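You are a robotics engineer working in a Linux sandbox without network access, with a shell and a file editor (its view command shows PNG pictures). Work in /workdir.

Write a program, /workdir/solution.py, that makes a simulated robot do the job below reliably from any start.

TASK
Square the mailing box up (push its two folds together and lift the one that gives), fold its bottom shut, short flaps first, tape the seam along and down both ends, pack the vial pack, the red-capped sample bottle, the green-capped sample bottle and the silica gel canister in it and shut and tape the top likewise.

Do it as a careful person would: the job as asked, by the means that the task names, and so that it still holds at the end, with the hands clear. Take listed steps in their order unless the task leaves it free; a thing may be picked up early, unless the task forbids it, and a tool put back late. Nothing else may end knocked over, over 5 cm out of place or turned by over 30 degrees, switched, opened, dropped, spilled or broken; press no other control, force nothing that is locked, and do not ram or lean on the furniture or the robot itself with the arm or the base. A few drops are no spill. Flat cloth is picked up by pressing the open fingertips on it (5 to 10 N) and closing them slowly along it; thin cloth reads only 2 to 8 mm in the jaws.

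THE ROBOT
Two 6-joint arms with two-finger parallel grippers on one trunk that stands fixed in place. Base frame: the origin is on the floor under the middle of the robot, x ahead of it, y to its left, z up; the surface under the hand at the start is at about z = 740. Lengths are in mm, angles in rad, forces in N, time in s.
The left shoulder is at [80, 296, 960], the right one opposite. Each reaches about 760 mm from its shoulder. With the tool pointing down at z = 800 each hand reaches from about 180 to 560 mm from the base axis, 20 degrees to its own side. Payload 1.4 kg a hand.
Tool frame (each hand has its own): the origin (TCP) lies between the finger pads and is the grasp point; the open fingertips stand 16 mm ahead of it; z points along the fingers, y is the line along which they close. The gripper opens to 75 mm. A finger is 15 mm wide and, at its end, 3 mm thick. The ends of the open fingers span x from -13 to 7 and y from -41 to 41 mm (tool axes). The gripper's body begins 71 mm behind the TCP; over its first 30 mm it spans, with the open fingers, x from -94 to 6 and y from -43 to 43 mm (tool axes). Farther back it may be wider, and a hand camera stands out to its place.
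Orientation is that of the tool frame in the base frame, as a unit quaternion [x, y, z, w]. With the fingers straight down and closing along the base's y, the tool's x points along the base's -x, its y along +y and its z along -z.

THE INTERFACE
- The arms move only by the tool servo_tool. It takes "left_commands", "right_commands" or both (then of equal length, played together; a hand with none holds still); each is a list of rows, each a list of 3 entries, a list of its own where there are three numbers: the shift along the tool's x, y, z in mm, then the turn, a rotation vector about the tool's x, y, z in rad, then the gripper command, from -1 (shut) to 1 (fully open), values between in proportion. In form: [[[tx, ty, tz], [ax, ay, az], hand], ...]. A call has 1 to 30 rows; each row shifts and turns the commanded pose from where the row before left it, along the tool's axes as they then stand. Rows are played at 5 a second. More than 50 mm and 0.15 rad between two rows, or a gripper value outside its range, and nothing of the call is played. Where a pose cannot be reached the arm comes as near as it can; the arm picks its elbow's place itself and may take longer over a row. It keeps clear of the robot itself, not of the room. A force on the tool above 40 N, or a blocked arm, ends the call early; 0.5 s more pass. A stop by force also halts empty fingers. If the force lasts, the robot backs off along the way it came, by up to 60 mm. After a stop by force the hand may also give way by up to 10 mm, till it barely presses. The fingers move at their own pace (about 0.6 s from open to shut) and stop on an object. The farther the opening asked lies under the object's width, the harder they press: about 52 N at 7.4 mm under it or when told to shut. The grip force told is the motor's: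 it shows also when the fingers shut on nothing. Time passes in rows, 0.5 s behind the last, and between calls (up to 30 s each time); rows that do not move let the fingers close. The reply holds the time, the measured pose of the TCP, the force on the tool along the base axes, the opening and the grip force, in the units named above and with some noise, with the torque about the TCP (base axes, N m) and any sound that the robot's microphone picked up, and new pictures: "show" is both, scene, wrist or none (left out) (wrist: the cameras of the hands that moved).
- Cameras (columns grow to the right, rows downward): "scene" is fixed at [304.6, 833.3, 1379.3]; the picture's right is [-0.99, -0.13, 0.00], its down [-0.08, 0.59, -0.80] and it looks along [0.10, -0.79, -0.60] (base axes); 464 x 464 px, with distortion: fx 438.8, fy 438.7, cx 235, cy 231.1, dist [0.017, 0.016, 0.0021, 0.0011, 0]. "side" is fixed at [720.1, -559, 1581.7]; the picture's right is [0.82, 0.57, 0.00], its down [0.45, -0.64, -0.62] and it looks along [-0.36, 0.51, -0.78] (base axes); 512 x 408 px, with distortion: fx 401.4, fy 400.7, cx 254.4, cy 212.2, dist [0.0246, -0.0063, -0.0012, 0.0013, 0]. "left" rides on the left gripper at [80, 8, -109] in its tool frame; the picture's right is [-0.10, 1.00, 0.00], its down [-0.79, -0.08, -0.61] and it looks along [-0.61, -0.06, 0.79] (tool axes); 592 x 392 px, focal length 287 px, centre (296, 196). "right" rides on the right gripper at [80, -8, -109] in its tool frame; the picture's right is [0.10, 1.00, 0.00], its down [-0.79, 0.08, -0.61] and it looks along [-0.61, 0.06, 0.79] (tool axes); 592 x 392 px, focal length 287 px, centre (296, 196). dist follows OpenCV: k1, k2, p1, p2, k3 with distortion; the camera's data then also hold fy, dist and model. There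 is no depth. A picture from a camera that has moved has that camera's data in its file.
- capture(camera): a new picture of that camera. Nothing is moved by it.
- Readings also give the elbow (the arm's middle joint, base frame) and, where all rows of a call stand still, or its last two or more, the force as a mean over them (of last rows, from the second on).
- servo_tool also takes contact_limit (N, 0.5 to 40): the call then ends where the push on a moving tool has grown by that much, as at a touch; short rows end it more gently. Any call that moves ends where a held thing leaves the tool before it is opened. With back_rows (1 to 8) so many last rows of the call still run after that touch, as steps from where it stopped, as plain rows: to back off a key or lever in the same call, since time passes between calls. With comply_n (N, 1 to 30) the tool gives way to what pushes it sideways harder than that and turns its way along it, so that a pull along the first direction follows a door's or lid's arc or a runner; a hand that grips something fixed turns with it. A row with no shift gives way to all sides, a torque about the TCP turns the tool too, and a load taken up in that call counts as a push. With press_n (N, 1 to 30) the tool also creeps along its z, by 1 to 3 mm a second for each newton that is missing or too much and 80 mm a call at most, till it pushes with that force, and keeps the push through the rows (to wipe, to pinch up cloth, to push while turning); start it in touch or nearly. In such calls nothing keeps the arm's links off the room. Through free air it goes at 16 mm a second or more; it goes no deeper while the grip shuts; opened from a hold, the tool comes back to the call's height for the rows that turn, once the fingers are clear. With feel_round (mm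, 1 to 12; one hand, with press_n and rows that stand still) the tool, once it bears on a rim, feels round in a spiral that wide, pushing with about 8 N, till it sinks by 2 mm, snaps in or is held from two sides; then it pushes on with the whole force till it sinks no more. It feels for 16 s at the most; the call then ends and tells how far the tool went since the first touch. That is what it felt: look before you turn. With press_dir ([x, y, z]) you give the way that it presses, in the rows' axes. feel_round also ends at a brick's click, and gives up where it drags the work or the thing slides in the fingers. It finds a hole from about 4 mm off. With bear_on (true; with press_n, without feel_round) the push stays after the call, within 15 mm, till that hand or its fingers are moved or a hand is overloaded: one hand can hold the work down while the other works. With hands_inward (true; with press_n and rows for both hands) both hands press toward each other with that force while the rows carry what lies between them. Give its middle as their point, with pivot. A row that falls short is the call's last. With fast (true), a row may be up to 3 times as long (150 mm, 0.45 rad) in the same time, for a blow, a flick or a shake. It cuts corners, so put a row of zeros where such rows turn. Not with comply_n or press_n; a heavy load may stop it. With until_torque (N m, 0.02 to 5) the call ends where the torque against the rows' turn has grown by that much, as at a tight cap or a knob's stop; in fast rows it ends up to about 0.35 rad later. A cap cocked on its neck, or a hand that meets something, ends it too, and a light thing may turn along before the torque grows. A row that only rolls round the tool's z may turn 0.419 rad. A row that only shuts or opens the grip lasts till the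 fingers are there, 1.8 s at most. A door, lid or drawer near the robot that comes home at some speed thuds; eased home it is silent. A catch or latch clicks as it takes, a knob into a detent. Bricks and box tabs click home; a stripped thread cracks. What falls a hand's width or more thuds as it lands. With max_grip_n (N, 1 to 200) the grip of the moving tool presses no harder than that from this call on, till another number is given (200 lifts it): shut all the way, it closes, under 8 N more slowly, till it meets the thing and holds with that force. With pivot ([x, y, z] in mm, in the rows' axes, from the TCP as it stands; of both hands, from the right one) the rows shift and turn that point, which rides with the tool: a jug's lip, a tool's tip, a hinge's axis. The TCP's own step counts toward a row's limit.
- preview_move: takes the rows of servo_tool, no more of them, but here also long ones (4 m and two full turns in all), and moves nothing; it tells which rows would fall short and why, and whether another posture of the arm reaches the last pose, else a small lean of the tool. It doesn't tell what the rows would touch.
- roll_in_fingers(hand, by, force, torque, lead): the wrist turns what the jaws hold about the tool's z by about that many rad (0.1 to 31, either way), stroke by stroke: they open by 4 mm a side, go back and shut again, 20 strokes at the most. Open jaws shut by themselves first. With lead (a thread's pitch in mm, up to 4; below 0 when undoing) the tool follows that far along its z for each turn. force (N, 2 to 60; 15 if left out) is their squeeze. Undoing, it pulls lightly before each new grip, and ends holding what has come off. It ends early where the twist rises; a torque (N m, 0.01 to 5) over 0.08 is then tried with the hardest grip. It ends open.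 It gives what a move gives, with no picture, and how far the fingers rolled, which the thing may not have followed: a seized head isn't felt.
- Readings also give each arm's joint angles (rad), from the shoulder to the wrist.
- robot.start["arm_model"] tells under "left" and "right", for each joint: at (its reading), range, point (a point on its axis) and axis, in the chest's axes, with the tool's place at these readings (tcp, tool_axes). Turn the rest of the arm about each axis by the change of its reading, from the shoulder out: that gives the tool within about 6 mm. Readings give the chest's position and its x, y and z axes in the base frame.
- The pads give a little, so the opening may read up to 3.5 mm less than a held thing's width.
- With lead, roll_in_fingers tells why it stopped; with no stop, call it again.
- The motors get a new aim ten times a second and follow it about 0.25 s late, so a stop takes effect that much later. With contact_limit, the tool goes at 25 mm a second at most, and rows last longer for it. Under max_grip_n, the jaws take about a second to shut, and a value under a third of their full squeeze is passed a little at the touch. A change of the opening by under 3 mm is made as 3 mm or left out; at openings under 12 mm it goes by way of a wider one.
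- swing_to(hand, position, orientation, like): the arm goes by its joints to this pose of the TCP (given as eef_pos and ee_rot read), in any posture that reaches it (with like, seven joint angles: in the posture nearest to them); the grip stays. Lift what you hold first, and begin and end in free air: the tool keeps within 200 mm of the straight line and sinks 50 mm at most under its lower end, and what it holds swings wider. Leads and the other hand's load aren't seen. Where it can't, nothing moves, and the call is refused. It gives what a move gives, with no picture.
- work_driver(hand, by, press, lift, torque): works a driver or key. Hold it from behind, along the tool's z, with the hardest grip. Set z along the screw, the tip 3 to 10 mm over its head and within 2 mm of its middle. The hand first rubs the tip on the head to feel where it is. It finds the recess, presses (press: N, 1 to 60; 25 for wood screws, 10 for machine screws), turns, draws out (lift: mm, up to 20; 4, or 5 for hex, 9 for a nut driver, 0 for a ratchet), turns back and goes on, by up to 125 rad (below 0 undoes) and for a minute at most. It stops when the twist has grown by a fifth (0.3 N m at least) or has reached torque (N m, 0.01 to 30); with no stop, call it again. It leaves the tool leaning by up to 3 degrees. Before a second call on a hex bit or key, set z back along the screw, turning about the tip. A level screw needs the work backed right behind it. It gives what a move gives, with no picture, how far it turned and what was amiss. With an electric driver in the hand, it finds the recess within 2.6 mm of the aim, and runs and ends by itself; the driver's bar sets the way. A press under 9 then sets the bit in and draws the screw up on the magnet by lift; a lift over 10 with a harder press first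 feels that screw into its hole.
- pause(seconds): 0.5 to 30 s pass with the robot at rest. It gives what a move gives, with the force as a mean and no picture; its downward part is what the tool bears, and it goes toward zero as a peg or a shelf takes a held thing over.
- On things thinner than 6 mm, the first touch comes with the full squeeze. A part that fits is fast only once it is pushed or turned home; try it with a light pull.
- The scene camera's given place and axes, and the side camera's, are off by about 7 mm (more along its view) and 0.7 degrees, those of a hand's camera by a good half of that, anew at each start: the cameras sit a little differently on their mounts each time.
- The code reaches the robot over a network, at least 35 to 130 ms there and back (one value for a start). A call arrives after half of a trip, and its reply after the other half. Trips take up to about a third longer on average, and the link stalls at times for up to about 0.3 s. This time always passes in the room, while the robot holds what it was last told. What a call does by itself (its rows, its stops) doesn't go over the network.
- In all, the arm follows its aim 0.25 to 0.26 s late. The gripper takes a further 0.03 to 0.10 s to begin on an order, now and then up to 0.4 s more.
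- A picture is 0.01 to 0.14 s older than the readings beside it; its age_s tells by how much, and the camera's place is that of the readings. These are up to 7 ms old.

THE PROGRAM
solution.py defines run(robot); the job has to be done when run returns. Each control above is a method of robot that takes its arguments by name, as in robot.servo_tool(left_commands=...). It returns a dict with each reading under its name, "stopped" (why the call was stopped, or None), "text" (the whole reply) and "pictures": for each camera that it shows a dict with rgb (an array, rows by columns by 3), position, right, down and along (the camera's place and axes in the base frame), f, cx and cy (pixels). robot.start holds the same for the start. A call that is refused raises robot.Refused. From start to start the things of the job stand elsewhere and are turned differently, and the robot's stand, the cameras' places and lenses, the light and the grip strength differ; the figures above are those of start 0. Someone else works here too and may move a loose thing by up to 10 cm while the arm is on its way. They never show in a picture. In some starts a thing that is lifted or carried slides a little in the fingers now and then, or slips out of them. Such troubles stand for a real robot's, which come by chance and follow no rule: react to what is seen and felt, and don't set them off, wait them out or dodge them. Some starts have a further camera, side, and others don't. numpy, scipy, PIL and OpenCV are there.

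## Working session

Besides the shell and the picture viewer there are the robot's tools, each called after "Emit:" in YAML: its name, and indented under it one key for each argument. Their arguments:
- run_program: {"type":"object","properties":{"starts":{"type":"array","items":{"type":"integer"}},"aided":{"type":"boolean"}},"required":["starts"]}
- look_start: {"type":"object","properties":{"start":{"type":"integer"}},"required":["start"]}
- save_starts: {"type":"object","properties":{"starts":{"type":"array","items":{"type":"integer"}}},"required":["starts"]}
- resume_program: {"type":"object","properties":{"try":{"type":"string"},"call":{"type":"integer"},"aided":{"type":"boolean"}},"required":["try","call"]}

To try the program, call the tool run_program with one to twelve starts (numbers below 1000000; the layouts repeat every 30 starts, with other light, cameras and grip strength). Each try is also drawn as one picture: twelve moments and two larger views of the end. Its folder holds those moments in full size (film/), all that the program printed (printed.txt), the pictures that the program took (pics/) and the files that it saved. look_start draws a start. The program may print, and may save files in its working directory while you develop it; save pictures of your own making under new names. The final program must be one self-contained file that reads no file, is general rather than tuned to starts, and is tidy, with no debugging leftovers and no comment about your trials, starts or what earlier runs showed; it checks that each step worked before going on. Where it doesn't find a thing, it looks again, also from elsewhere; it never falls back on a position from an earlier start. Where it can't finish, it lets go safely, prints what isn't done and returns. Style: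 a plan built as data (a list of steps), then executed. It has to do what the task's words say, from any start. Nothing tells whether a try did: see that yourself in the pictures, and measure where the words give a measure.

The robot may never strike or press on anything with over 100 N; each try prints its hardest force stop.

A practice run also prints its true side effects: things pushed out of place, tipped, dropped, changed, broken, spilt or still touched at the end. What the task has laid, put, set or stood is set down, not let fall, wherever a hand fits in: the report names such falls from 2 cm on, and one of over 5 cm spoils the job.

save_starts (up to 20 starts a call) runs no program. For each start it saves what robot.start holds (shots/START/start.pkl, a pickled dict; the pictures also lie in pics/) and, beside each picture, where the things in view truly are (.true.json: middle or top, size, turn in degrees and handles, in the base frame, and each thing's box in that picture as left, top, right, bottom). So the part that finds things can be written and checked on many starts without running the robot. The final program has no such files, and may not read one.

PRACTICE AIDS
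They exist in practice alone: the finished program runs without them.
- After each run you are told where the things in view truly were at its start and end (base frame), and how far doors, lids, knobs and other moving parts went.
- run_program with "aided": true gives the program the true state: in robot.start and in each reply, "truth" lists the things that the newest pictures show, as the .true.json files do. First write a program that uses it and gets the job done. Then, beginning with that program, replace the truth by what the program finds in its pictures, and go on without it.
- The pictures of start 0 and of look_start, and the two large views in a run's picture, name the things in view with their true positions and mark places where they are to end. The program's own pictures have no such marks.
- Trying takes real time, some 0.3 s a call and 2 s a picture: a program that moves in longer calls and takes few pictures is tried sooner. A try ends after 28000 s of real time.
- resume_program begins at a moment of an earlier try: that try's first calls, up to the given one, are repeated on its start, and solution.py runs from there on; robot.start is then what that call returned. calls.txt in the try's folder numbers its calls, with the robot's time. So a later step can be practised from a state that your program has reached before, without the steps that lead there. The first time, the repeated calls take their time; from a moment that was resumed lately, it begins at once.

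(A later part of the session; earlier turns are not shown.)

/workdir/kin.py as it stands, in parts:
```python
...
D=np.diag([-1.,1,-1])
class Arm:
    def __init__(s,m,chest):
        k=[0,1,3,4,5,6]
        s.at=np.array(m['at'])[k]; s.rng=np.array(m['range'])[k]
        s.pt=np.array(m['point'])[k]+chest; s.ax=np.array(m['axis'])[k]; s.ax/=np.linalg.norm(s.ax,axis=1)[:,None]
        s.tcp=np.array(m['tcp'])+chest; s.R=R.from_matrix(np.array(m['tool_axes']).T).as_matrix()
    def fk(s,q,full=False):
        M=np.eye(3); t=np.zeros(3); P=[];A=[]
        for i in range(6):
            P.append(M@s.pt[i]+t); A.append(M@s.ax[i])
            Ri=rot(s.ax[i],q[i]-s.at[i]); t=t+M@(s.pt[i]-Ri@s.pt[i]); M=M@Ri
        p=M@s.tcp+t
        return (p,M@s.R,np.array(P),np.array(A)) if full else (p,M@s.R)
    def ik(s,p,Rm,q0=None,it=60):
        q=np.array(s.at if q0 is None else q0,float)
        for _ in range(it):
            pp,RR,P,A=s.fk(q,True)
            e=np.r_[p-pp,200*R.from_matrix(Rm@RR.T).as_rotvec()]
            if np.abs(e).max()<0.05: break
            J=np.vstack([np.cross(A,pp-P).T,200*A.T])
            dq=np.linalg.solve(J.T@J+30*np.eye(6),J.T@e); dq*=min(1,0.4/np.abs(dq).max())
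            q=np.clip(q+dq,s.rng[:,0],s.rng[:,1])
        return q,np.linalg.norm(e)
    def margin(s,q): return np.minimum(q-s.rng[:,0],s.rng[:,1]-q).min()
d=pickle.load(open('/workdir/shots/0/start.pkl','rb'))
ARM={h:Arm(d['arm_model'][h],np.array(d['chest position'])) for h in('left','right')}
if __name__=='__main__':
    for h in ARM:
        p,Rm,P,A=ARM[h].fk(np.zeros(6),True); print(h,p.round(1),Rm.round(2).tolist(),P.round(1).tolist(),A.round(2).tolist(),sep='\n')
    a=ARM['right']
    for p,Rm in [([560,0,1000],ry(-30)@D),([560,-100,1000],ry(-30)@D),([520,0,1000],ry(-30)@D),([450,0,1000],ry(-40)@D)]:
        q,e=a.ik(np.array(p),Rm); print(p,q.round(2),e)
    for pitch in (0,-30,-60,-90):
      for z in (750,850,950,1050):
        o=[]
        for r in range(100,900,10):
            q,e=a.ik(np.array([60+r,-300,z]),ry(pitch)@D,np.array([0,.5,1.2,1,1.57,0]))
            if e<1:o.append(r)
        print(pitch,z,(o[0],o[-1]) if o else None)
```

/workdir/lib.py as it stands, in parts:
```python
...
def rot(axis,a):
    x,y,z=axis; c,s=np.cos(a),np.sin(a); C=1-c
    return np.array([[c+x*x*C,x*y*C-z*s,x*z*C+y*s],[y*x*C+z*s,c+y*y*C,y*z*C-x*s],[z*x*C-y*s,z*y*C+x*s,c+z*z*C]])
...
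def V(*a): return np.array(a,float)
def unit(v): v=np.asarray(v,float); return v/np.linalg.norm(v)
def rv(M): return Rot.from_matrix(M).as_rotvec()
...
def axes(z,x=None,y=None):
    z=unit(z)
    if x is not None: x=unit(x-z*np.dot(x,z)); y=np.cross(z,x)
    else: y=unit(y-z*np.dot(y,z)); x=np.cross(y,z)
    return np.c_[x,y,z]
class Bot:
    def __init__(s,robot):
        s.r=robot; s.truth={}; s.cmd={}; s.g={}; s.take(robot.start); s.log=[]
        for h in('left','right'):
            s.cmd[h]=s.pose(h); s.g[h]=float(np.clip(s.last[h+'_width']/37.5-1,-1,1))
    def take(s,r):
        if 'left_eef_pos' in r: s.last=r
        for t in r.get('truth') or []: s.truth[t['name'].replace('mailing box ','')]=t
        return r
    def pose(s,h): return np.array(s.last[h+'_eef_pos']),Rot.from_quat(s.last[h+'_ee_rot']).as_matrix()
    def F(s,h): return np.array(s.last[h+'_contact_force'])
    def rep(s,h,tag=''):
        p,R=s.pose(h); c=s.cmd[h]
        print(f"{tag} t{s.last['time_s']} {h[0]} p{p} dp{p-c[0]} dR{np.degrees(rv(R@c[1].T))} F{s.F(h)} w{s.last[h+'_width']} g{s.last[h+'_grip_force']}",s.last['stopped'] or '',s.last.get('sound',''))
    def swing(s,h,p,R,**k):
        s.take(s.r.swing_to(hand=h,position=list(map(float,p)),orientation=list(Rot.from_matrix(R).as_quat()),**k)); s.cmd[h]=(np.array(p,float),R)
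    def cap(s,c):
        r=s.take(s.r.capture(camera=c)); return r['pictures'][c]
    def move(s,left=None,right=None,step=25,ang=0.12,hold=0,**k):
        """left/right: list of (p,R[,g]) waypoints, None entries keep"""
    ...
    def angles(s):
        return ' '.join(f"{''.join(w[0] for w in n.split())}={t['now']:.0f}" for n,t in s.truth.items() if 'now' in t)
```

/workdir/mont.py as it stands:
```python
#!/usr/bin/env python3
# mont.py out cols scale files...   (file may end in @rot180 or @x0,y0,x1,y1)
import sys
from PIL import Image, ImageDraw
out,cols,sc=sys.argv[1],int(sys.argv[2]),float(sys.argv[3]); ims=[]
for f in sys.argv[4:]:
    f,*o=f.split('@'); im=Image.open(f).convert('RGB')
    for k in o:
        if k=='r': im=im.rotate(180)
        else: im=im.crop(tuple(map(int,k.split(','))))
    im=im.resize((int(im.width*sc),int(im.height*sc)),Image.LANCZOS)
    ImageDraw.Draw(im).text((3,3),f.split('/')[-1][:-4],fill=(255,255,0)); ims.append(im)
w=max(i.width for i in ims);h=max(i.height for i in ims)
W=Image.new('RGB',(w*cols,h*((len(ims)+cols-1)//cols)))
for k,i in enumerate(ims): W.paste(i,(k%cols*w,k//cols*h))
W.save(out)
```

View /workdir/tmp/m.png

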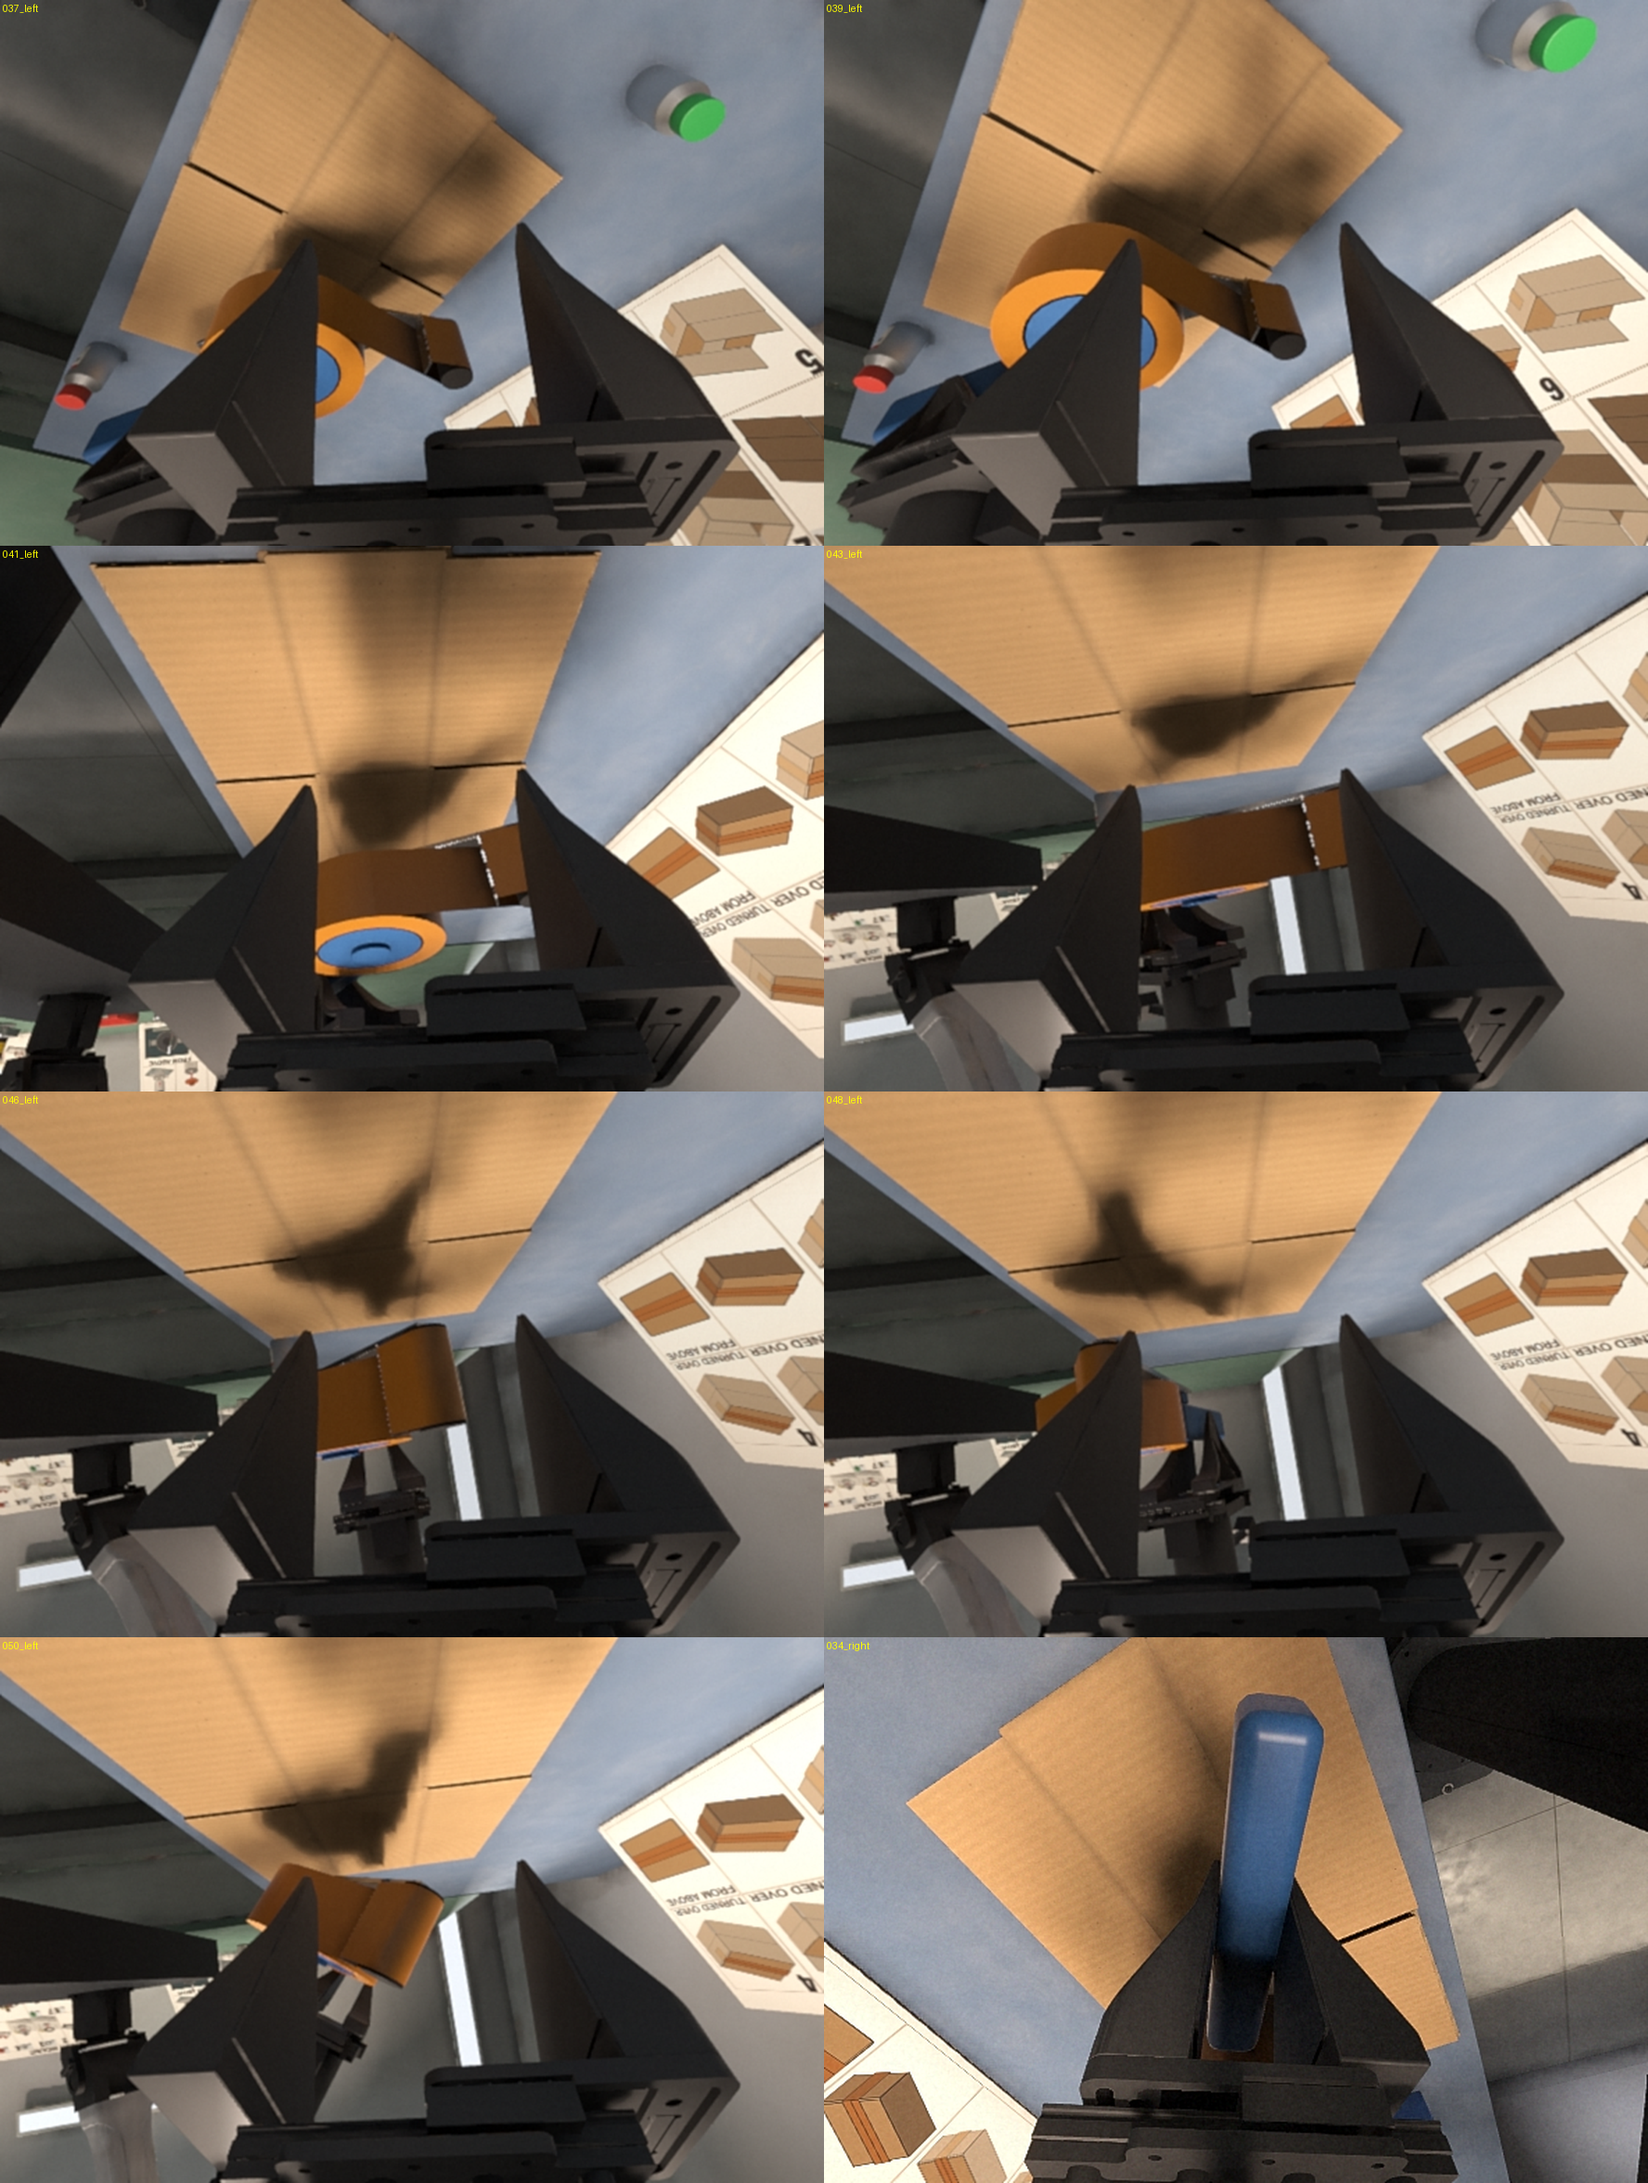

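```bash
cd /workdir; cat > vis.py <<'E'
import numpy as np, json, cv2
from PIL import Image
def load(f):
    f=f.rsplit('.',1)[0] if f.endswith(('.png','.json')) else f
    c=json.load(open(f+'.json')); c={k:(np.array(v) if isinstance(v,list) else v) for k,v in c.items()}
    c['rgb']=np.array(Image.open(f+'.png').convert('RGB')); return c
def proj(c,P):
    M=np.array([c['right'],c['down'],c['along']]); X=(np.asarray(P,float)-c['position'])@M.T
    x,y=X[...,0]/X[...,2],X[...,1]/X[...,2]
    if 'dist' in c:
        k1,k2,p1,p2,k3=c['dist']; r=x*x+y*y; k=1+k1*r+k2*r*r+k3*r**3
        x,y=x*k+2*p1*x*y+p2*(r+2*x*x),y*k+p1*(r+2*y*y)+2*p2*x*y
    return np.stack([c['f']*x+c['cx'],c.get('fy',c['f'])*y+c['cy']],-1)
def ortho(c,o,u,v,W,H,s):
    a,b=np.meshgrid(np.arange(W)-W/2,np.arange(H)-H/2)
    P=np.array(o)+a[...,None]*np.array(u)/s+b[...,None]*np.array(v)/s
    m=proj(c,P).astype(np.float32); return cv2.remap(c['rgb'],m[...,0],m[...,1],cv2.INTER_CUBIC)
def grid(im,s,step=20):
    im=im.copy(); H,W=im.shape[:2]
    for k in range(-400,401,step):
        x=int(W/2+k*s); y=int(H/2+k*s)
        for kk in range(-400,401,step): cv2.circle(im,(x,int(H/2+kk*s)),1,(0,255,0),-1)
        cv2.putText(im,str(k),(x-8,10),0,.3,(255,255,0)); cv2.putText(im,str(-k),(0,y+3),0,.3,(255,255,0))
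    return im
E
python3 - <<'E'
from vis import *
a=np.radians(-16);u=[np.cos(a),np.sin(a),0];v=[np.sin(a),-np.cos(a),0]
ims=[]
for f,z in(('011',798),('019',798),('019',743),('015',786)):
    c=load(f'runs/004_start0/pics/{f}_right'); im=ortho(c,[522,-384,z],u,v,900,450,2.5)
    im=(255*(im/255.)**0.6).astype(np.uint8)
    ims.append(grid(im,2.5))
Image.fromarray(np.vstack([np.hstack(ims[:2]),np.hstack(ims[2:])])).save('tmp/m.png')
im=Image.open('runs/005_start0/pics/039_left.png').crop((240,180,380,280)).resize((840,600),Image.BICUBIC).point(lambda x:255*(x/255)**.5)
im2=Image.open('runs/004_start0/pics/011_right.png').crop((220,160,360,260)).resize((840,600),Image.BICUBIC).point(lambda x:255*(x/255)**.5)
W=Image.new('RGB',(1680,600));W.paste(im,(0,0));W.paste(im2,(840,0));W.save('tmp/m2.png')
E
```

```text
(no output)
```

View /workdir/tmp/m.png

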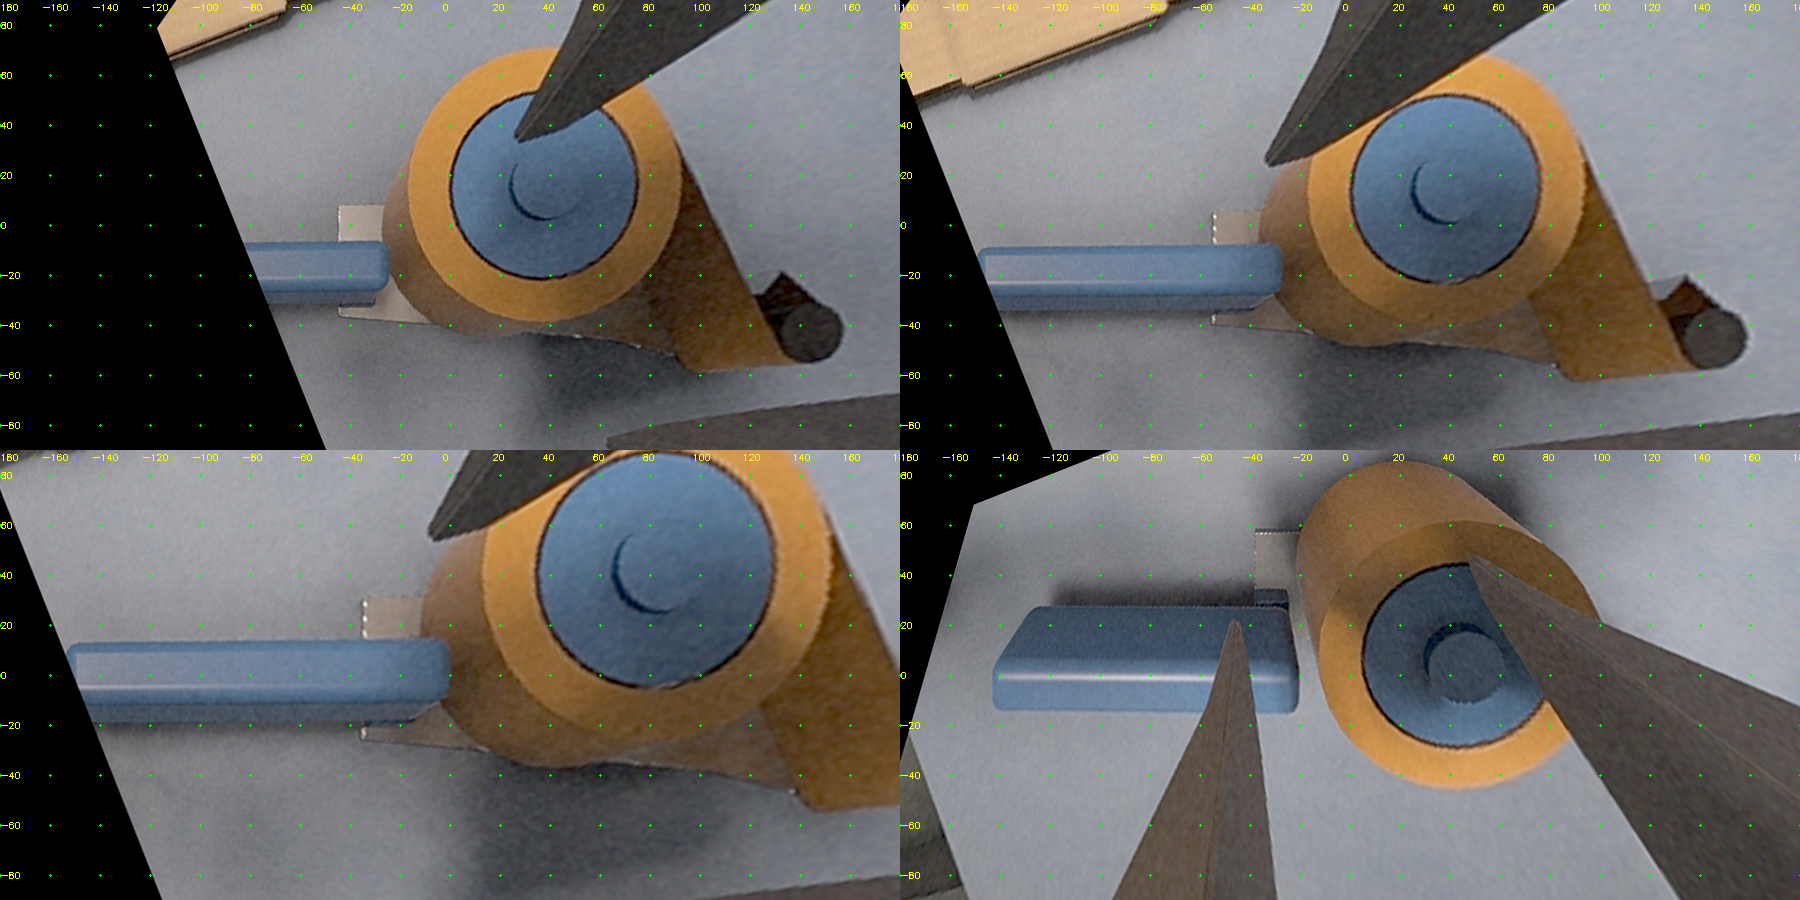

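View /workdir/tmp/m2.png

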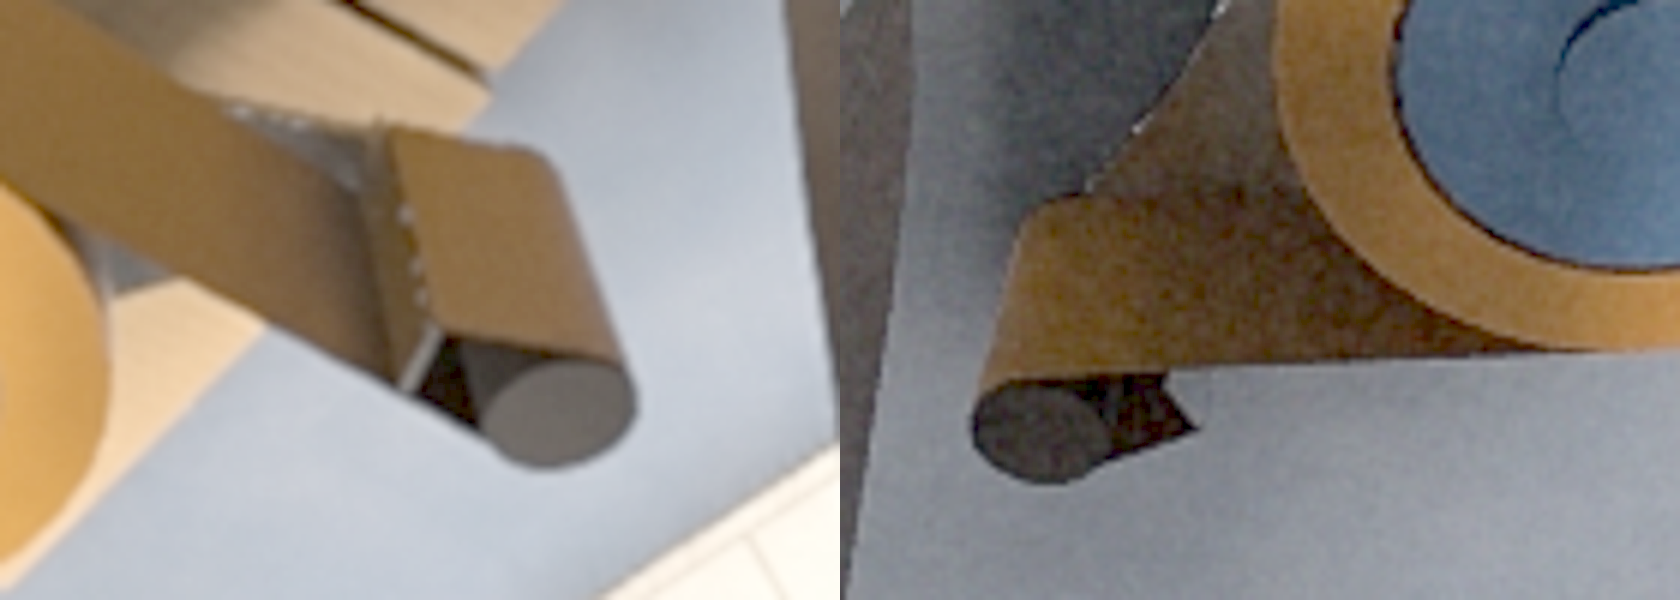

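```bash
cd /workdir; python3 - <<'E'
s=open('lib.py').read()
s=s.replace("""        if 'left_eef_pos' in r: s.last=r
""","""        if 'left_eef_pos' in r: s.last=r
        for l in r['text'].split('\\n'):
            if not l.startswith(('left_','right_','chest','time_s','taken','left joints allow','right joints allow')): print('  TXT',l[:260])
""")
s+='''
def boxframe(b):
    t=b.truth['back wall']; l=b.truth['left wall']
    u=unit((np.array(t['centre'])-l['centre'])*[1,1,0]); w=np.cross([0,0,1],u); C=np.array(t['centre'])-85*u; C[2]=740
    return C,u,w
Z=V(0,0,1)
'''
open('lib.py','w').write(s)
E
cat > exp/e2.py <<'E'
def run(robot):
    b=Bot(robot); C,u,w=boxframe(b); print(C,u,w)
    def snap(tag):
        b.cap('side'); b.rep('left',tag); b.rep('right'); print('   ',b.angles(), b.truth.get('mailing box',{}).get('centre'),b.truth.get('mailing box',{}).get('tilt'))
    RL=axes(-Z*np.cos(.5)+u*np.sin(.5),x=-w); RR=axes(-Z*np.cos(.6)-u*np.sin(.6),x=-w)
    tipL=lambda p:p-16*RL[:,2]; tipR=lambda p:p-16*RR[:,2]
    b.move(left=(tipL(C-225*u+80*Z),RL,-1),right=(tipR(C+225*u+80*Z),RR,-1),step=40)
    b.move(left=(tipL(C-225*u-4*Z),RL),right=(tipR(C+225*u-4*Z),RR)); snap('down')
    b.cap('left');b.cap('right')
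    b.move(left=(tipL(C-200*u-4*Z),RL),right=(tipR(C+195*u-4*Z),RR),step=8); snap('in')
    b.move(left=(tipL(C-195*u-4*Z),RL),right=(tipR(C+185*u+0*Z),RR),step=8); snap('in2')
    for ph in (8,16,30,45,60,75,90,100,110,120):
        a=np.radians(ph); r=150
        b.move(right=(tipR(C+35*u+r*(u*np.cos(a)+Z*np.sin(a))),RR),step=10); snap(f'ph{ph}')
    b.move(right=(tipR(C+150*u+170*Z),RR),step=10); snap('rel')
    b.r.pause(seconds=10); snap('wait')
E
./mk exp/e2.py
```

```text
(no output)
```

Emit:
run_program:
  starts: [0]
  aided: true

```text
start 0: the program ran to its end; ended at 40 s after 33 calls; force stops 0; side effects: none; picture: runs/006_start0/film.png
truly, at the start (base frame, mm): mailing box middle [427.0, 32.0, 742.0], turned -87.0 degrees; vial pack middle [358.0, 258.0, 759.0], turned -87.0 degrees; mailing box inside top [383.0, 30.0, 828.0], turned -87.0 degrees; red-capped sample bottle middle [301.0, -331.0, 775.0], turned -74.0 degrees; green-capped sample bottle middle [554.0, 244.0, 775.0], turned 61.0 degrees; silica gel canister middle [598.0, 375.0, 761.0], turned -93.0 degrees; mailing box back bottom flap middle [341.0, -142.0, 752.0], turned to 0.0 degrees (shut 90.0, open 0.0); mailing box right bottom flap middle [347.0, -177.0, 745.0], turned to -0.0 degrees (shut 90.0, open 0.0); mailing box back wall middle [435.0, -138.0, 752.0], turned to 178.0 degrees (shut 90.0, open 0.0); mailing box right wall middle [437.0, -173.0, 745.0], turned to 2.0 degrees (shut 90.0, open 0.0); mailing box front bottom flap middle [333.0, 28.0, 742.0], turned to 0.0 degrees (shut 90.0, open 0.0); mailing box left bottom flap middle [336.0, 63.0, 749.0], turned to 0.0 degrees (shut 90.0, open 0.0); mailing box left wall middle [426.0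, 67.0, 749.0], turned to 2.0 degrees (shut 90.0, open 0.0); mailing box back top flap middle [529.0, -133.0, 752.0], turned to 0.0 degrees (shut 90.0, open 0.0); mailing box right top flap middle [527.0, -169.0, 745.0], turned to -0.0 degrees (shut 90.0, open 0.0); mailing box front top flap middle [521.0, 36.0, 742.0], turned to 0.0 degrees (shut 90.0, open 0.0)
truly, at the end (base frame, mm): mailing box middle [435.0, 59.0, 742.0], turned -84.0 degrees; vial pack middle [358.0, 258.0, 759.0], turned -87.0 degrees; mailing box inside top [390.0, 55.0, 828.0], turned -84.0 degrees; red-capped sample bottle middle [301.0, -331.0, 775.0], turned -74.0 degrees; green-capped sample bottle middle [554.0, 244.0, 775.0], turned 61.0 degrees; silica gel canister middle [598.0, 375.0, 761.0], turned -93.0 degrees; mailing box left wall middle [431.0, 94.0, 749.0], turned to 2.0 degrees (shut 90.0, open 0.0); mailing box left top flap middle [521.0, 103.0, 749.0], turned to 0.1 degrees (shut 90.0, open 0.0); mailing box left bottom flap middle [342.0, 85.0, 748.0], turned to 0.2 degrees (shut 90.0, open 0.0); mailing box front top flap middle [528.0, 69.0, 742.0], turned to 0.1 degrees (shut 90.0, open 0.0); mailing box front bottom flap middle [341.0, 50.0, 742.0], turned to 0.1 degrees (shut 90.0, open 0.0); mailing box right wall middle [455.0, -145.0, 745.0], turned to 2.0 degrees (shut 90.0, open 0.0); mailing box back wall middle [452.0, -110.0, 752.0], turned to 178.0 degrees (shut 90.0, open 0.0); mailing box right bottom flap middle [366.0, -154.0, 745.0], turned to 0.0 degrees (shut 90.0, open 0.0); mailing box back bottom flap middle [359.0, -119.0, 751.0], turned to 0.3 degrees (shut 90.0, open 0.0); mailing box right top flap middle [545.0, -136.0, 745.0], turned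 to 0.0 degrees (shut 90.0, open 0.0)
truly, parts that move: mailing box back bottom flap turns from 90 (shut) to 0 (open) degrees: 0 at the start, 0 to 0.3 on the way, 0.3 at the end; mailing box right bottom flap turns from 90 (shut) to 0 (open) degrees: -0 at the start, -0.3 to -0 on the way, 0 at the end; mailing box back wall turns from 90 (shut) to 0 (open) degrees: 178 at the start, 177.5 to 178 on the way, 178 at the end; mailing box right wall turns from 90 (shut) to 0 (open) degrees: 2 at the start, 2 to 2.5 on the way, 2 at the end; mailing box front bottom flap turns from 90 (shut) to 0 (open) degrees: 0 at the start, 0 to 0.3 on the way, 0.1 at the end; mailing box left bottom flap turns from 90 (shut) to 0 (open) degrees: 0 at the start, 0 to 0.2 on the way, 0.2 at the end; mailing box left wall turns from 90 (shut) to 0 (open) degrees: 2 at the start, 2 to 2.5 on the way, 2 at the end; mailing box back top flap turns from 90 (shut) to 0 (open) degrees: 0 at the start, 0 to 0.2 on the way, 0.2 at the end
.6 -14.8] dR[-17.2  -4.1  -2.7] F[  0.4 -21.4   5.4] w0.0 g39.4  
    bbf=0 rbf=-0 bw=178 rw=2 fbf=0 lbf=0 lw=2 btf=0 rtf=-0 ftf=-0 ltf=0 [429.0, 45.0, 778.0] 18
ph90 t17.1 l p[426.  172.6 755.7] dp[ 3.6 23.2  5.7] dR[3.1 0.3 2.3] F[-1.   9.9  7.7] w0.0 g39.4  
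 t17.1 r p[ 457.7 -211.8  888.5] dp[  24.5 -114.7  -14.7] dR[-22.8  -5.6  -4.2] F[  5.3 -24.    6.5] w0.0 g40.0  
    bbf=0 rbf=-0 bw=178 rw=2 fbf=0 lbf=0 lw=2 btf=0 rtf=-0 ftf=-0 ltf=0 [431.0, 52.0, 780.0] 18
ph100 t18.4 l p[425.9 177.3 755.7] dp[ 3.5 27.9  5.7] dR[4.  0.6 2.7] F[-1.6 10.7  9.2] w0.0 g39.2  
 t18.4 r p[ 463.9 -202.6  890. ] dp[  31.8 -131.5  -10.9] dR[-25.9  -7.3  -5.4] F[ -1.2 -27.8   8.1] w0.0 g39.3  
    bbf=0 rbf=-0 bw=178 rw=2 fbf=0 lbf=0 lw=2 btf=0 rtf=-0 ftf=-0 ltf=0 [433.0, 58.0, 780.0] 19
  TXT stops so far: 1
  TXT stopped in row 3 (right hand): the arm was blocked (hand on something outside); the commanded pose is now the measured one
STOPPED stopped in row 3 (right hand): the arm was blocked (hand on something outside); the commanded pose is now the measured one
ph110 t20.1 l p[426.  187.6 756.1] dp[ 3.6 38.2  6.1] dR[6.3 0.8 3.2] F[ 0.4  1.1 -1. ] w0.0 g39.8 stopped in row 3 (right hand): the arm was blocked (hand on something outside); the commanded pose is now the measured one 
 t20.1 r p[ 469.5 -201.4  881.3] dp[0. 0. 0.] dR[0. 0. 0.] F[ 0.5  0.9 -0.1] w0.0 g40.6 stopped in row 3 (right hand): the arm was blocked (hand on something outside); the commanded pose is now the measured one 
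    bbf=0 rbf=0 bw=178 rw=2 fbf=0 lbf=0 lw=2 btf=0 rtf=0 ftf=0 ltf=0 [435.0, 59.0, 742.0] 0
  TXT stops so far: 1
ph120 t24.6 l p[426.  186.9 756.2] dp[ 3.6 37.5  6.2] dR[6.1 0.8 3.2] F[ 1.2  0.6 -0.1] w0.0 g39.9  
 t24.6 r p[439.7 -16.8 897.8] dp[ 9.8  5.3 14.7] dR[ 3.9 -0.4 -1.6] F[7.2 1.9 0.4] w0.0 g40.4  
    bbf=0 rbf=0 bw=178 rw=2 fbf=0 lbf=0 lw=2 btf=0 rtf=0 ftf=0 ltf=0 [435.0, 59.0, 742.0] 0
  TXT stops so far: 1
rel t29.4 l p[425.8 186.7 756.1] dp[ 3.4 37.3  6.1] dR[6.1 0.8 3.2] F[1.5 0.  0.3] w0.0 g40.1  
 t29.4 r p[ 440.3 -207.6  923.6] dp[2.1 4.4 0.4] dR[ 3.7 -0.5 -1.5] F[-2.7  1.  -0.4] w0.0 g40.0  
    bbf=0 rbf=0 bw=178 rw=2 fbf=0 lbf=0 lw=2 btf=0 rtf=0 ftf=0 ltf=0 [435.0, 59.0, 742.0] 0
wait t29.4 l p[425.8 186.7 756.1] dp[ 3.4 37.3  6.1] dR[6.1 0.8 3.2] F[1.5 0.  0.3] w0.0 g40.1  
 t29.4 r p[ 440.3 -207.6  923.6] dp[2.1 4.4 0.4] dR[ 3.7 -0.5 -1.5] F[-2.7  1.  -0.4] w0.0 g40.0  
    bbf=0 rbf=0 bw=178 rw=2 fbf=0 lbf=0 lw=2 btf=0 rtf=0 ftf=0 ltf=0 [435.0, 59.0, 742.0] 0
```

```bash
cd /workdir; head -28 runs/006_start0/printed.txt | cut -c1-160; P=runs/006_start0/pics; ls $P | grep png | tr '\n' ' '; ./mont.py tmp/m.png 3 1.1 $P/004_left.png $P/005_right.png $P/007_side.png $P/015_side.png $P/019_side.png $P/023_side.png
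```

```text
[431.3 -53.1 740. ] [ 0. -1.  0.] [ 1.  0. -0.]
down t3.5 l p[422.3 179.3 755.8] dp[ 1.2 -0.1  5.8] dR[ 0.2 -0.2 -0.1] F[-0.5  1.4  3.9] w0.0 g40.5  
 t3.5 r p[ 445.3 -287.8  762.2] dp[ 3.8 -0.9 13. ] dR[-0.3 -1.   0. ] F[-1.2 -0.3  4.4] w0.0 g40.3  
    bbf=0 rbf=-0 bw=178 rw=2 fbf=0 lbf=0 lw=2 btf=0 rtf=-0 ftf=0 ltf=0 [427.0, 32.0, 742.0] 0
in t5.4 l p[426.  163.7 755.5] dp[3.8 9.3 5.5] dR[ 1.2 -0.6  0.5] F[-1.4  3.6  4.4] w0.0 g40.4  
 t5.4 r p[ 449.8 -261.5  756.5] dp[ 9.6 -4.6  7.3] dR[-0.2 -2.2 -0.3] F[ 4.7 -4.   2.9] w0.0 g40.0  
    bbf=0 rbf=-0 bw=178 rw=2 fbf=0 lbf=0 lw=2 btf=0 rtf=-0 ftf=0 ltf=0 [427.0, 36.0, 742.0] 0
in2 t6.6 l p[425.9 163.3 755.5] dp[ 3.5 13.9  5.5] dR[ 1.5 -0.3  0.9] F[-2.3  5.5  6.2] w0.0 g39.7  
 t6.6 r p[ 449.3 -260.1  756.9] dp[  9.5 -13.2   3.7] dR[-1.1 -2.3 -0.7] F[ 2.  -4.9  1.9] w0.0 g39.9  
    bbf=0 rbf=-0 bw=178 rw=2 fbf=0 lbf=0 lw=2 btf=0 rtf=-0 ftf=0 ltf=0 [427.0, 36.0, 742.0] 0
ph8 t7.9 l p[425.9 163.3 755.6] dp[ 3.5 13.9  5.6] dR[ 1.5 -0.3  0.9] F[-1.3  6.3  5.6] w0.0 g39.8  
 t7.9 r p[ 444.6 -259.8  767.5] dp[  4.9 -14.3  -6.6] dR[-2.4 -1.5 -0.1] F[ 3.2 -4.  -2.2] w0.0 g39.6  
    bbf=0 rbf=-0 bw=178 rw=2 fbf=0 lbf=0 lw=2 btf=0 rtf=-0 ftf=0 ltf=0 [426.0, 36.0, 745.0] 1
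ph16 t9.3 l p[425.9 163.3 755.6] dp[ 3.5 13.9  5.6] dR[ 1.5 -0.3  0.9] F[-2.2  6.1  5.2] w0.0 g40.2  
 t9.3 r p[ 443.3 -258.   787.7] dp[  3.8 -16.9  -6.9] dR[-2.8 -1.4 -0.2] F[ 1.8 -5.1 -0.9] w0.0 g39.8  
    bbf=0 rbf=-0 bw=178 rw=2 fbf=0 lbf=0 lw=2 btf=0 rtf=-0 ftf=0 ltf=0 [426.0, 36.0, 750.0] 4
ph30 t10.8 l p[425.9 163.4 755.6] dp[ 3.5 14.   5.6] dR[ 1.5 -0.3  0.9] F[-0.7  5.2  5.3] w0.0 g40.0  
 t10.8 r p[ 442.6 -253.   818.1] dp[  3.7 -26.1 -10.1] dR[-4.5 -1.5 -0.4] F[ 0.7 -7.1 -0.3] w0.0 g39.8  
    bbf=0 rbf=-0 bw=178 rw=2 fbf=0 lbf=0 lw=2 btf=0 rtf=-0 ftf=0 ltf=0 [426.0, 37.0, 759.0] 8
ph45 t12.4 l p[425.9 163.4 755.5] dp[ 3.5 14.   5.5] dR[ 1.6 -0.3  0.9] F[-1.6  5.3  4.4] w0.0 g40.1  
 t12.4 r p[ 444.1 -244.7  849.2] dp[  6.2 -41.7 -10.1] dR[-7.4 -2.  -0.9] F[ -0.2 -11.5   2.2] w0.0 g40.3  
    bbf=0 rbf=-0 bw=178 rw=2 fbf=0 lbf=0 lw=2 btf=0 rtf=-0 ftf=-0 ltf=0 [426.0, 39.0, 768.0] 13
ph60 t14.0 l p[425.9 163.6 755.5] dp[ 3.5 14.2  5.5] dR[ 1.7 -0.2  1.1] F[-1.2  6.6  5.8] w0.0 g40.0  
 t14.0 r p[ 445.8 -235.6  870.2] dp[  9.3 -63.6 -12.9] dR[-12.1  -2.7  -1.7] F[ -3.8 -15.2   1.4] w0.0 g40.0  
    bbf=0 rbf=-0 bw=178 rw=2 fbf=0 lbf=0 lw=2 btf=0 rtf=-0 ftf=-0 ltf=0 [427.0, 41.0, 775.0] 16
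ph75 t15.5 l p[426.1 166.6 755.9] dp[ 3.7 17.2  5.9] dR[2.  0.1 1.9] F[0.  7.7 6.5] w0.0 g39.6  
 t15.5 r p[ 451.6 -224.5  883.3] dp[ 16.7 -88.6 -14.8] dR[-17.2  -4.1  -2.7] F[  0.4 -21.4   5.4] w0.0 g39.4  
    bbf=0 rbf=-0 bw=178 rw=2 fbf=0 lbf=0 lw=2 btf=0 rtf=-0 ftf=-0 ltf=0 [429.0, 45.0, 778.0] 18
000_left.png 000_right.png 000_scene.png 000_side.png 003_side.png 004_left.png 005_right.png 008_side.png 010_side.png 012_side.png 014_side.png 017_side.png 019_side.png 021_side.png 023_side.png 026_side.png 028_side.png 030_side.png 033_side.png 035_side.png 038_side.png Traceback (most recent call last):
  File "/workdir/./mont.py", line 7, in <module>
    f,*o=f.split('@'); im=Image.open(f).convert('RGB')
                          ~~~~~~~~~~^^^
    fp = builtins.open(filename, "rb")
FileNotFoundError: [Errno 2] No such file or directory: 'runs/006_start0/pics/007_side.png'
```

View /workdir/tmp/m.png

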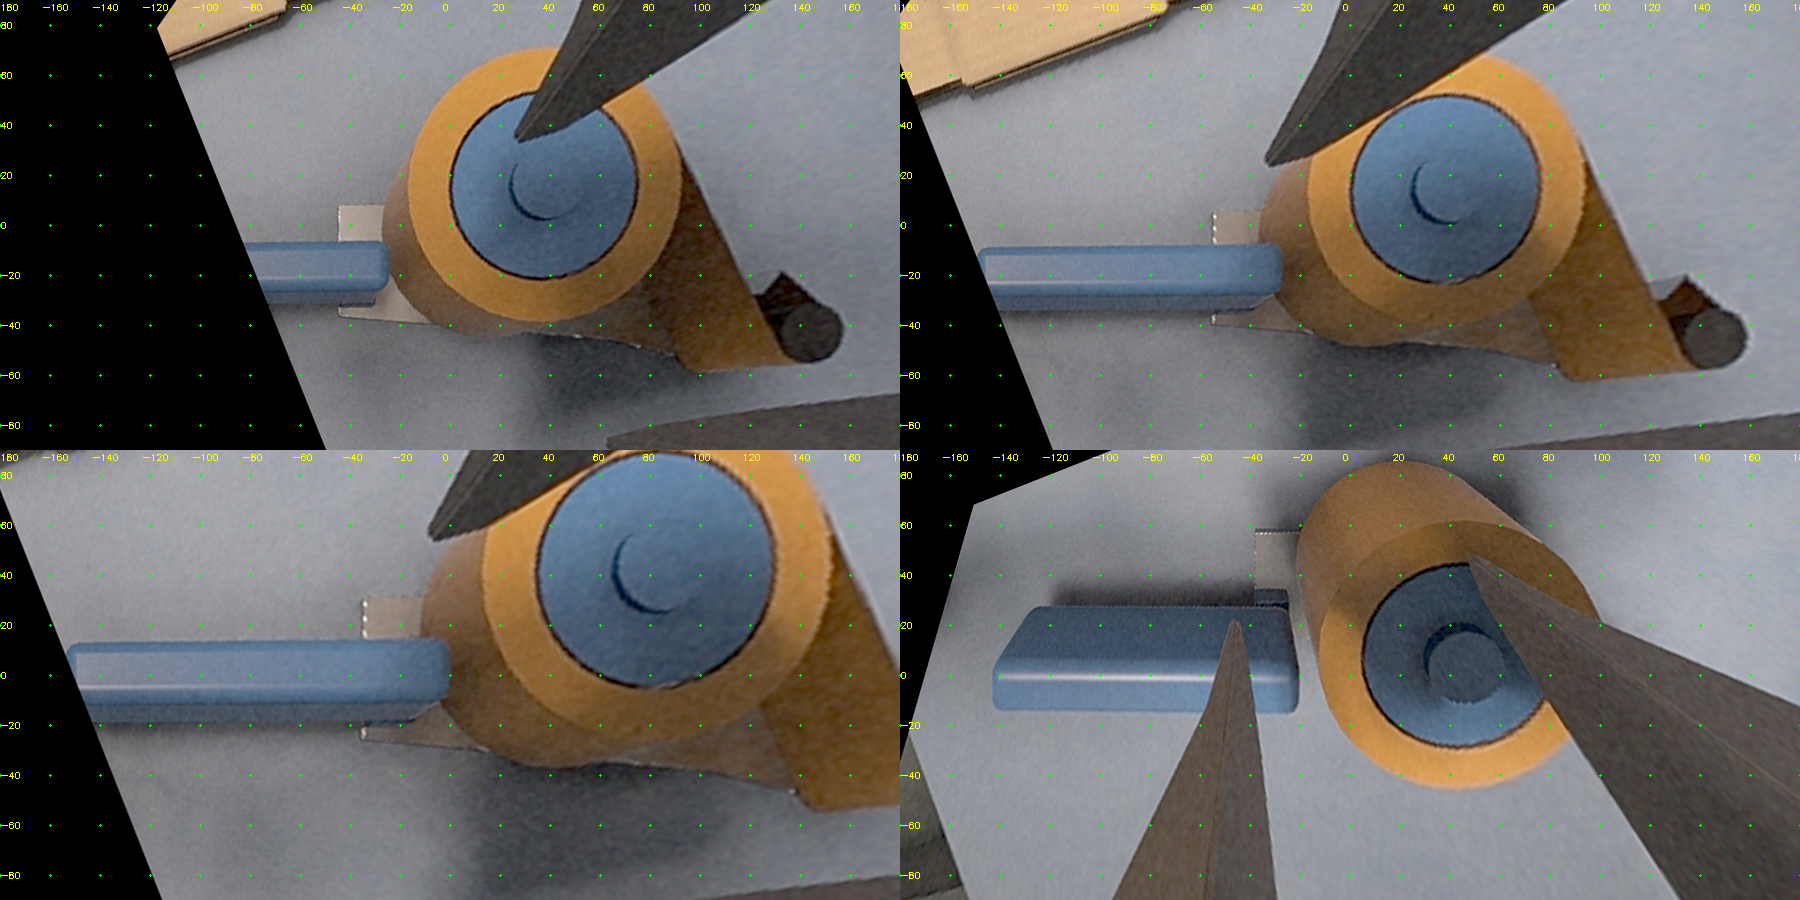

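```bash
cd /workdir; sed -i 's/^out,cols,sc=/import os\nif os.path.exists(sys.argv[1]): os.remove(sys.argv[1])\nout,cols,sc=/' mont.py
python3 - <<'E'
s=open('lib.py').read()
s=s.replace("""class Bot:
    def __init__(s,robot):
        s.r=robot; s.truth={}; s.cmd={}; s.g={}; s.take(robot.start); s.log=[]
""","""class Arm:
    K=np.array([80,80,80,10,10,10.])
    def __init__(s,m,chest):
        k=[0,1,3,4,5,6]
        s.at=np.array(m['at'])[k]; s.rng=np.array(m['range'])[k]
        s.pt=np.array(m['point'])[k]+chest; s.ax=np.array(m['axis'])[k]; s.ax/=np.linalg.norm(s.ax,axis=1)[:,None]
        s.tcp=np.array(m['tcp'])+chest; s.R=Rot.from_matrix(np.array(m['tool_axes']).T).as_matrix()
    def fk(s,q,full=False):
        M=np.eye(3); t=np.zeros(3); P=[];A=[]
        for i in range(6):
            P.append(M@s.pt[i]+t); A.append(M@s.ax[i])
            Ri=rot(s.ax[i],q[i]-s.at[i]); t=t+M@(s.pt[i]-Ri@s.pt[i]); M=M@Ri
        p=M@s.tcp+t
        return (p,M@s.R,np.array(P),np.array(A)) if full else (p,M@s.R)
    def ik(s,p,Rm,q0=None,it=60):
        q=np.array(s.at if q0 is None else q0,float)
        for _ in range(it):
            pp,RR,P,A=s.fk(q,True)
            e=np.r_[p-pp,200*rv(Rm@RR.T)]
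            if np.abs(e).max()<0.05: break
            J=np.vstack([np.cross(A,pp-P).T,200*A.T])
            dq=np.linalg.solve(J.T@J+30*np.eye(6),J.T@e); dq*=min(1,0.4/np.abs(dq).max())
            q=np.clip(q+dq,s.rng[:,0],s.rng[:,1])
        return q,np.linalg.norm(e)
    def margin(s,q): return np.minimum(q-s.rng[:,0],s.rng[:,1]-q).min()
    def push(s,p,R,F,at=None,q0=None):
        q,e=s.ik(p,R,q0); pp,RR,P,A=s.fk(q,True)
        tau=np.cross(A,(p if at is None else at)-P)@F/1000
        p2,R2=s.fk(q+tau/s.K)
        return p+p2-pp,R2@RR.T@R
MODEL=%s
class Bot:
    def q(s,h): return np.array(s.last[h+'_joint angles'])[[0,1,3,4,5,6]]
    def push(s,h,p,R,F,at=None): return s.arm[h].push(p,R,np.array(F,float),at,s.q(h))
    def save(s): pickle.dump(s.log,open('log.pkl','wb'))
    def __init__(s,robot):
        s.arm={h:Arm(MODEL[h],V(0,0,959.8)) for h in('left','right')}
        s.r=robot; s.truth={}; s.cmd={}; s.g={}; s.log=[]; s.take(robot.start)
""" % repr(__import__('pickle').load(open('shots/0/start.pkl','rb'))['arm_model']))
s=s.replace("""        if 'left_eef_pos' in r: s.last=r
""","""        if 'left_eef_pos' in r: s.last=r
        s.log.append(({k:v for k,v in r.items() if k!='pictures'},dict(s.cmd)))
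""")
s=s.replace("'left joints allow',","'stops so far','left joints allow',")
s=s.replace("={t['now']:.0f}","={t['now']:.1f}")
s=s.replace("""        s.take(s.r.swing_to(hand=h,position=list(map(float,p)),orientation=list(Rot.from_matrix(R).as_quat()),**k)); s.cmd[h]=(np.array(p,float),R)""",
"""        r=s.r.swing_to(hand=h,position=list(map(float,p)),orientation=list(Rot.from_matrix(R).as_quat()),**k); s.cmd[h]=(np.array(p,float),R); s.take(r)""")
s+='''
def run(robot):
    b=Bot(robot)
    try: main(b)
    finally: b.save()
'''
open('lib.py','w').write(s)
E
cat > exp/e3.py <<'E'
def main(b):
    C,u,w=boxframe(b)
    def snap(tag):
        b.cap('side'); m=b.truth['mailing box']
        print(tag,'L',b.pose('left')[0],b.F('left'),'R',b.pose('right')[0],b.F('right'),'rw',b.truth['right wall']['now'],b.truth['left wall']['now'],m['centre'],m['tilt'])
    for tl,tr in ((0,0),(30,-15),(45,45)):
        RL=axes(-Z*np.cos(np.radians(tl))+u*np.sin(np.radians(tl)),x=-w); RR=axes(-Z*np.cos(np.radians(tr))-u*np.sin(np.radians(tr)),x=-w)
        tipL=lambda p:p-16*RL[:,2]; tipR=lambda p:p-16*RR[:,2]
        b.move(left=(tipL(C-230*u+60*Z),RL,-1),right=(tipR(C+230*u+60*Z),RR,-1),step=40)
        b.move(left=(tipL(C-230*u-4*Z),RL),right=(tipR(C+230*u-4*Z),RR))
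        for F in (5,12,20,28,34):
            b.move(left=b.push('left',tipL(C-208*u+0*Z),RL,F*u-3*Z),right=b.push('right',tipR(C+208*u+0*Z),RR,-F*u-2*Z),step=15,hold=2); snap(f'{tl} {tr} F{F}')
            if b.last['stopped'] or b.truth['right wall']['now']>10: break
        else:
            for z in (10,30):
                b.move(right=b.push('right',tipR(C+208*u+z*Z),RR,-F*u+2*Z),step=10,hold=2); snap(f'z{z}')
        if b.truth['right wall']['now']>10: break
        b.move(left=(tipL(C-212*u),RL),right=(tipR(C+212*u),RR),step=20)
        b.move(left=(tipL(C-240*u+20*Z),RL),right=(tipR(C+240*u+20*Z),RR)); snap('rel'); C,u,w=boxframe(b)
E
./mk exp/e3.py
```

```text
(no output)
```

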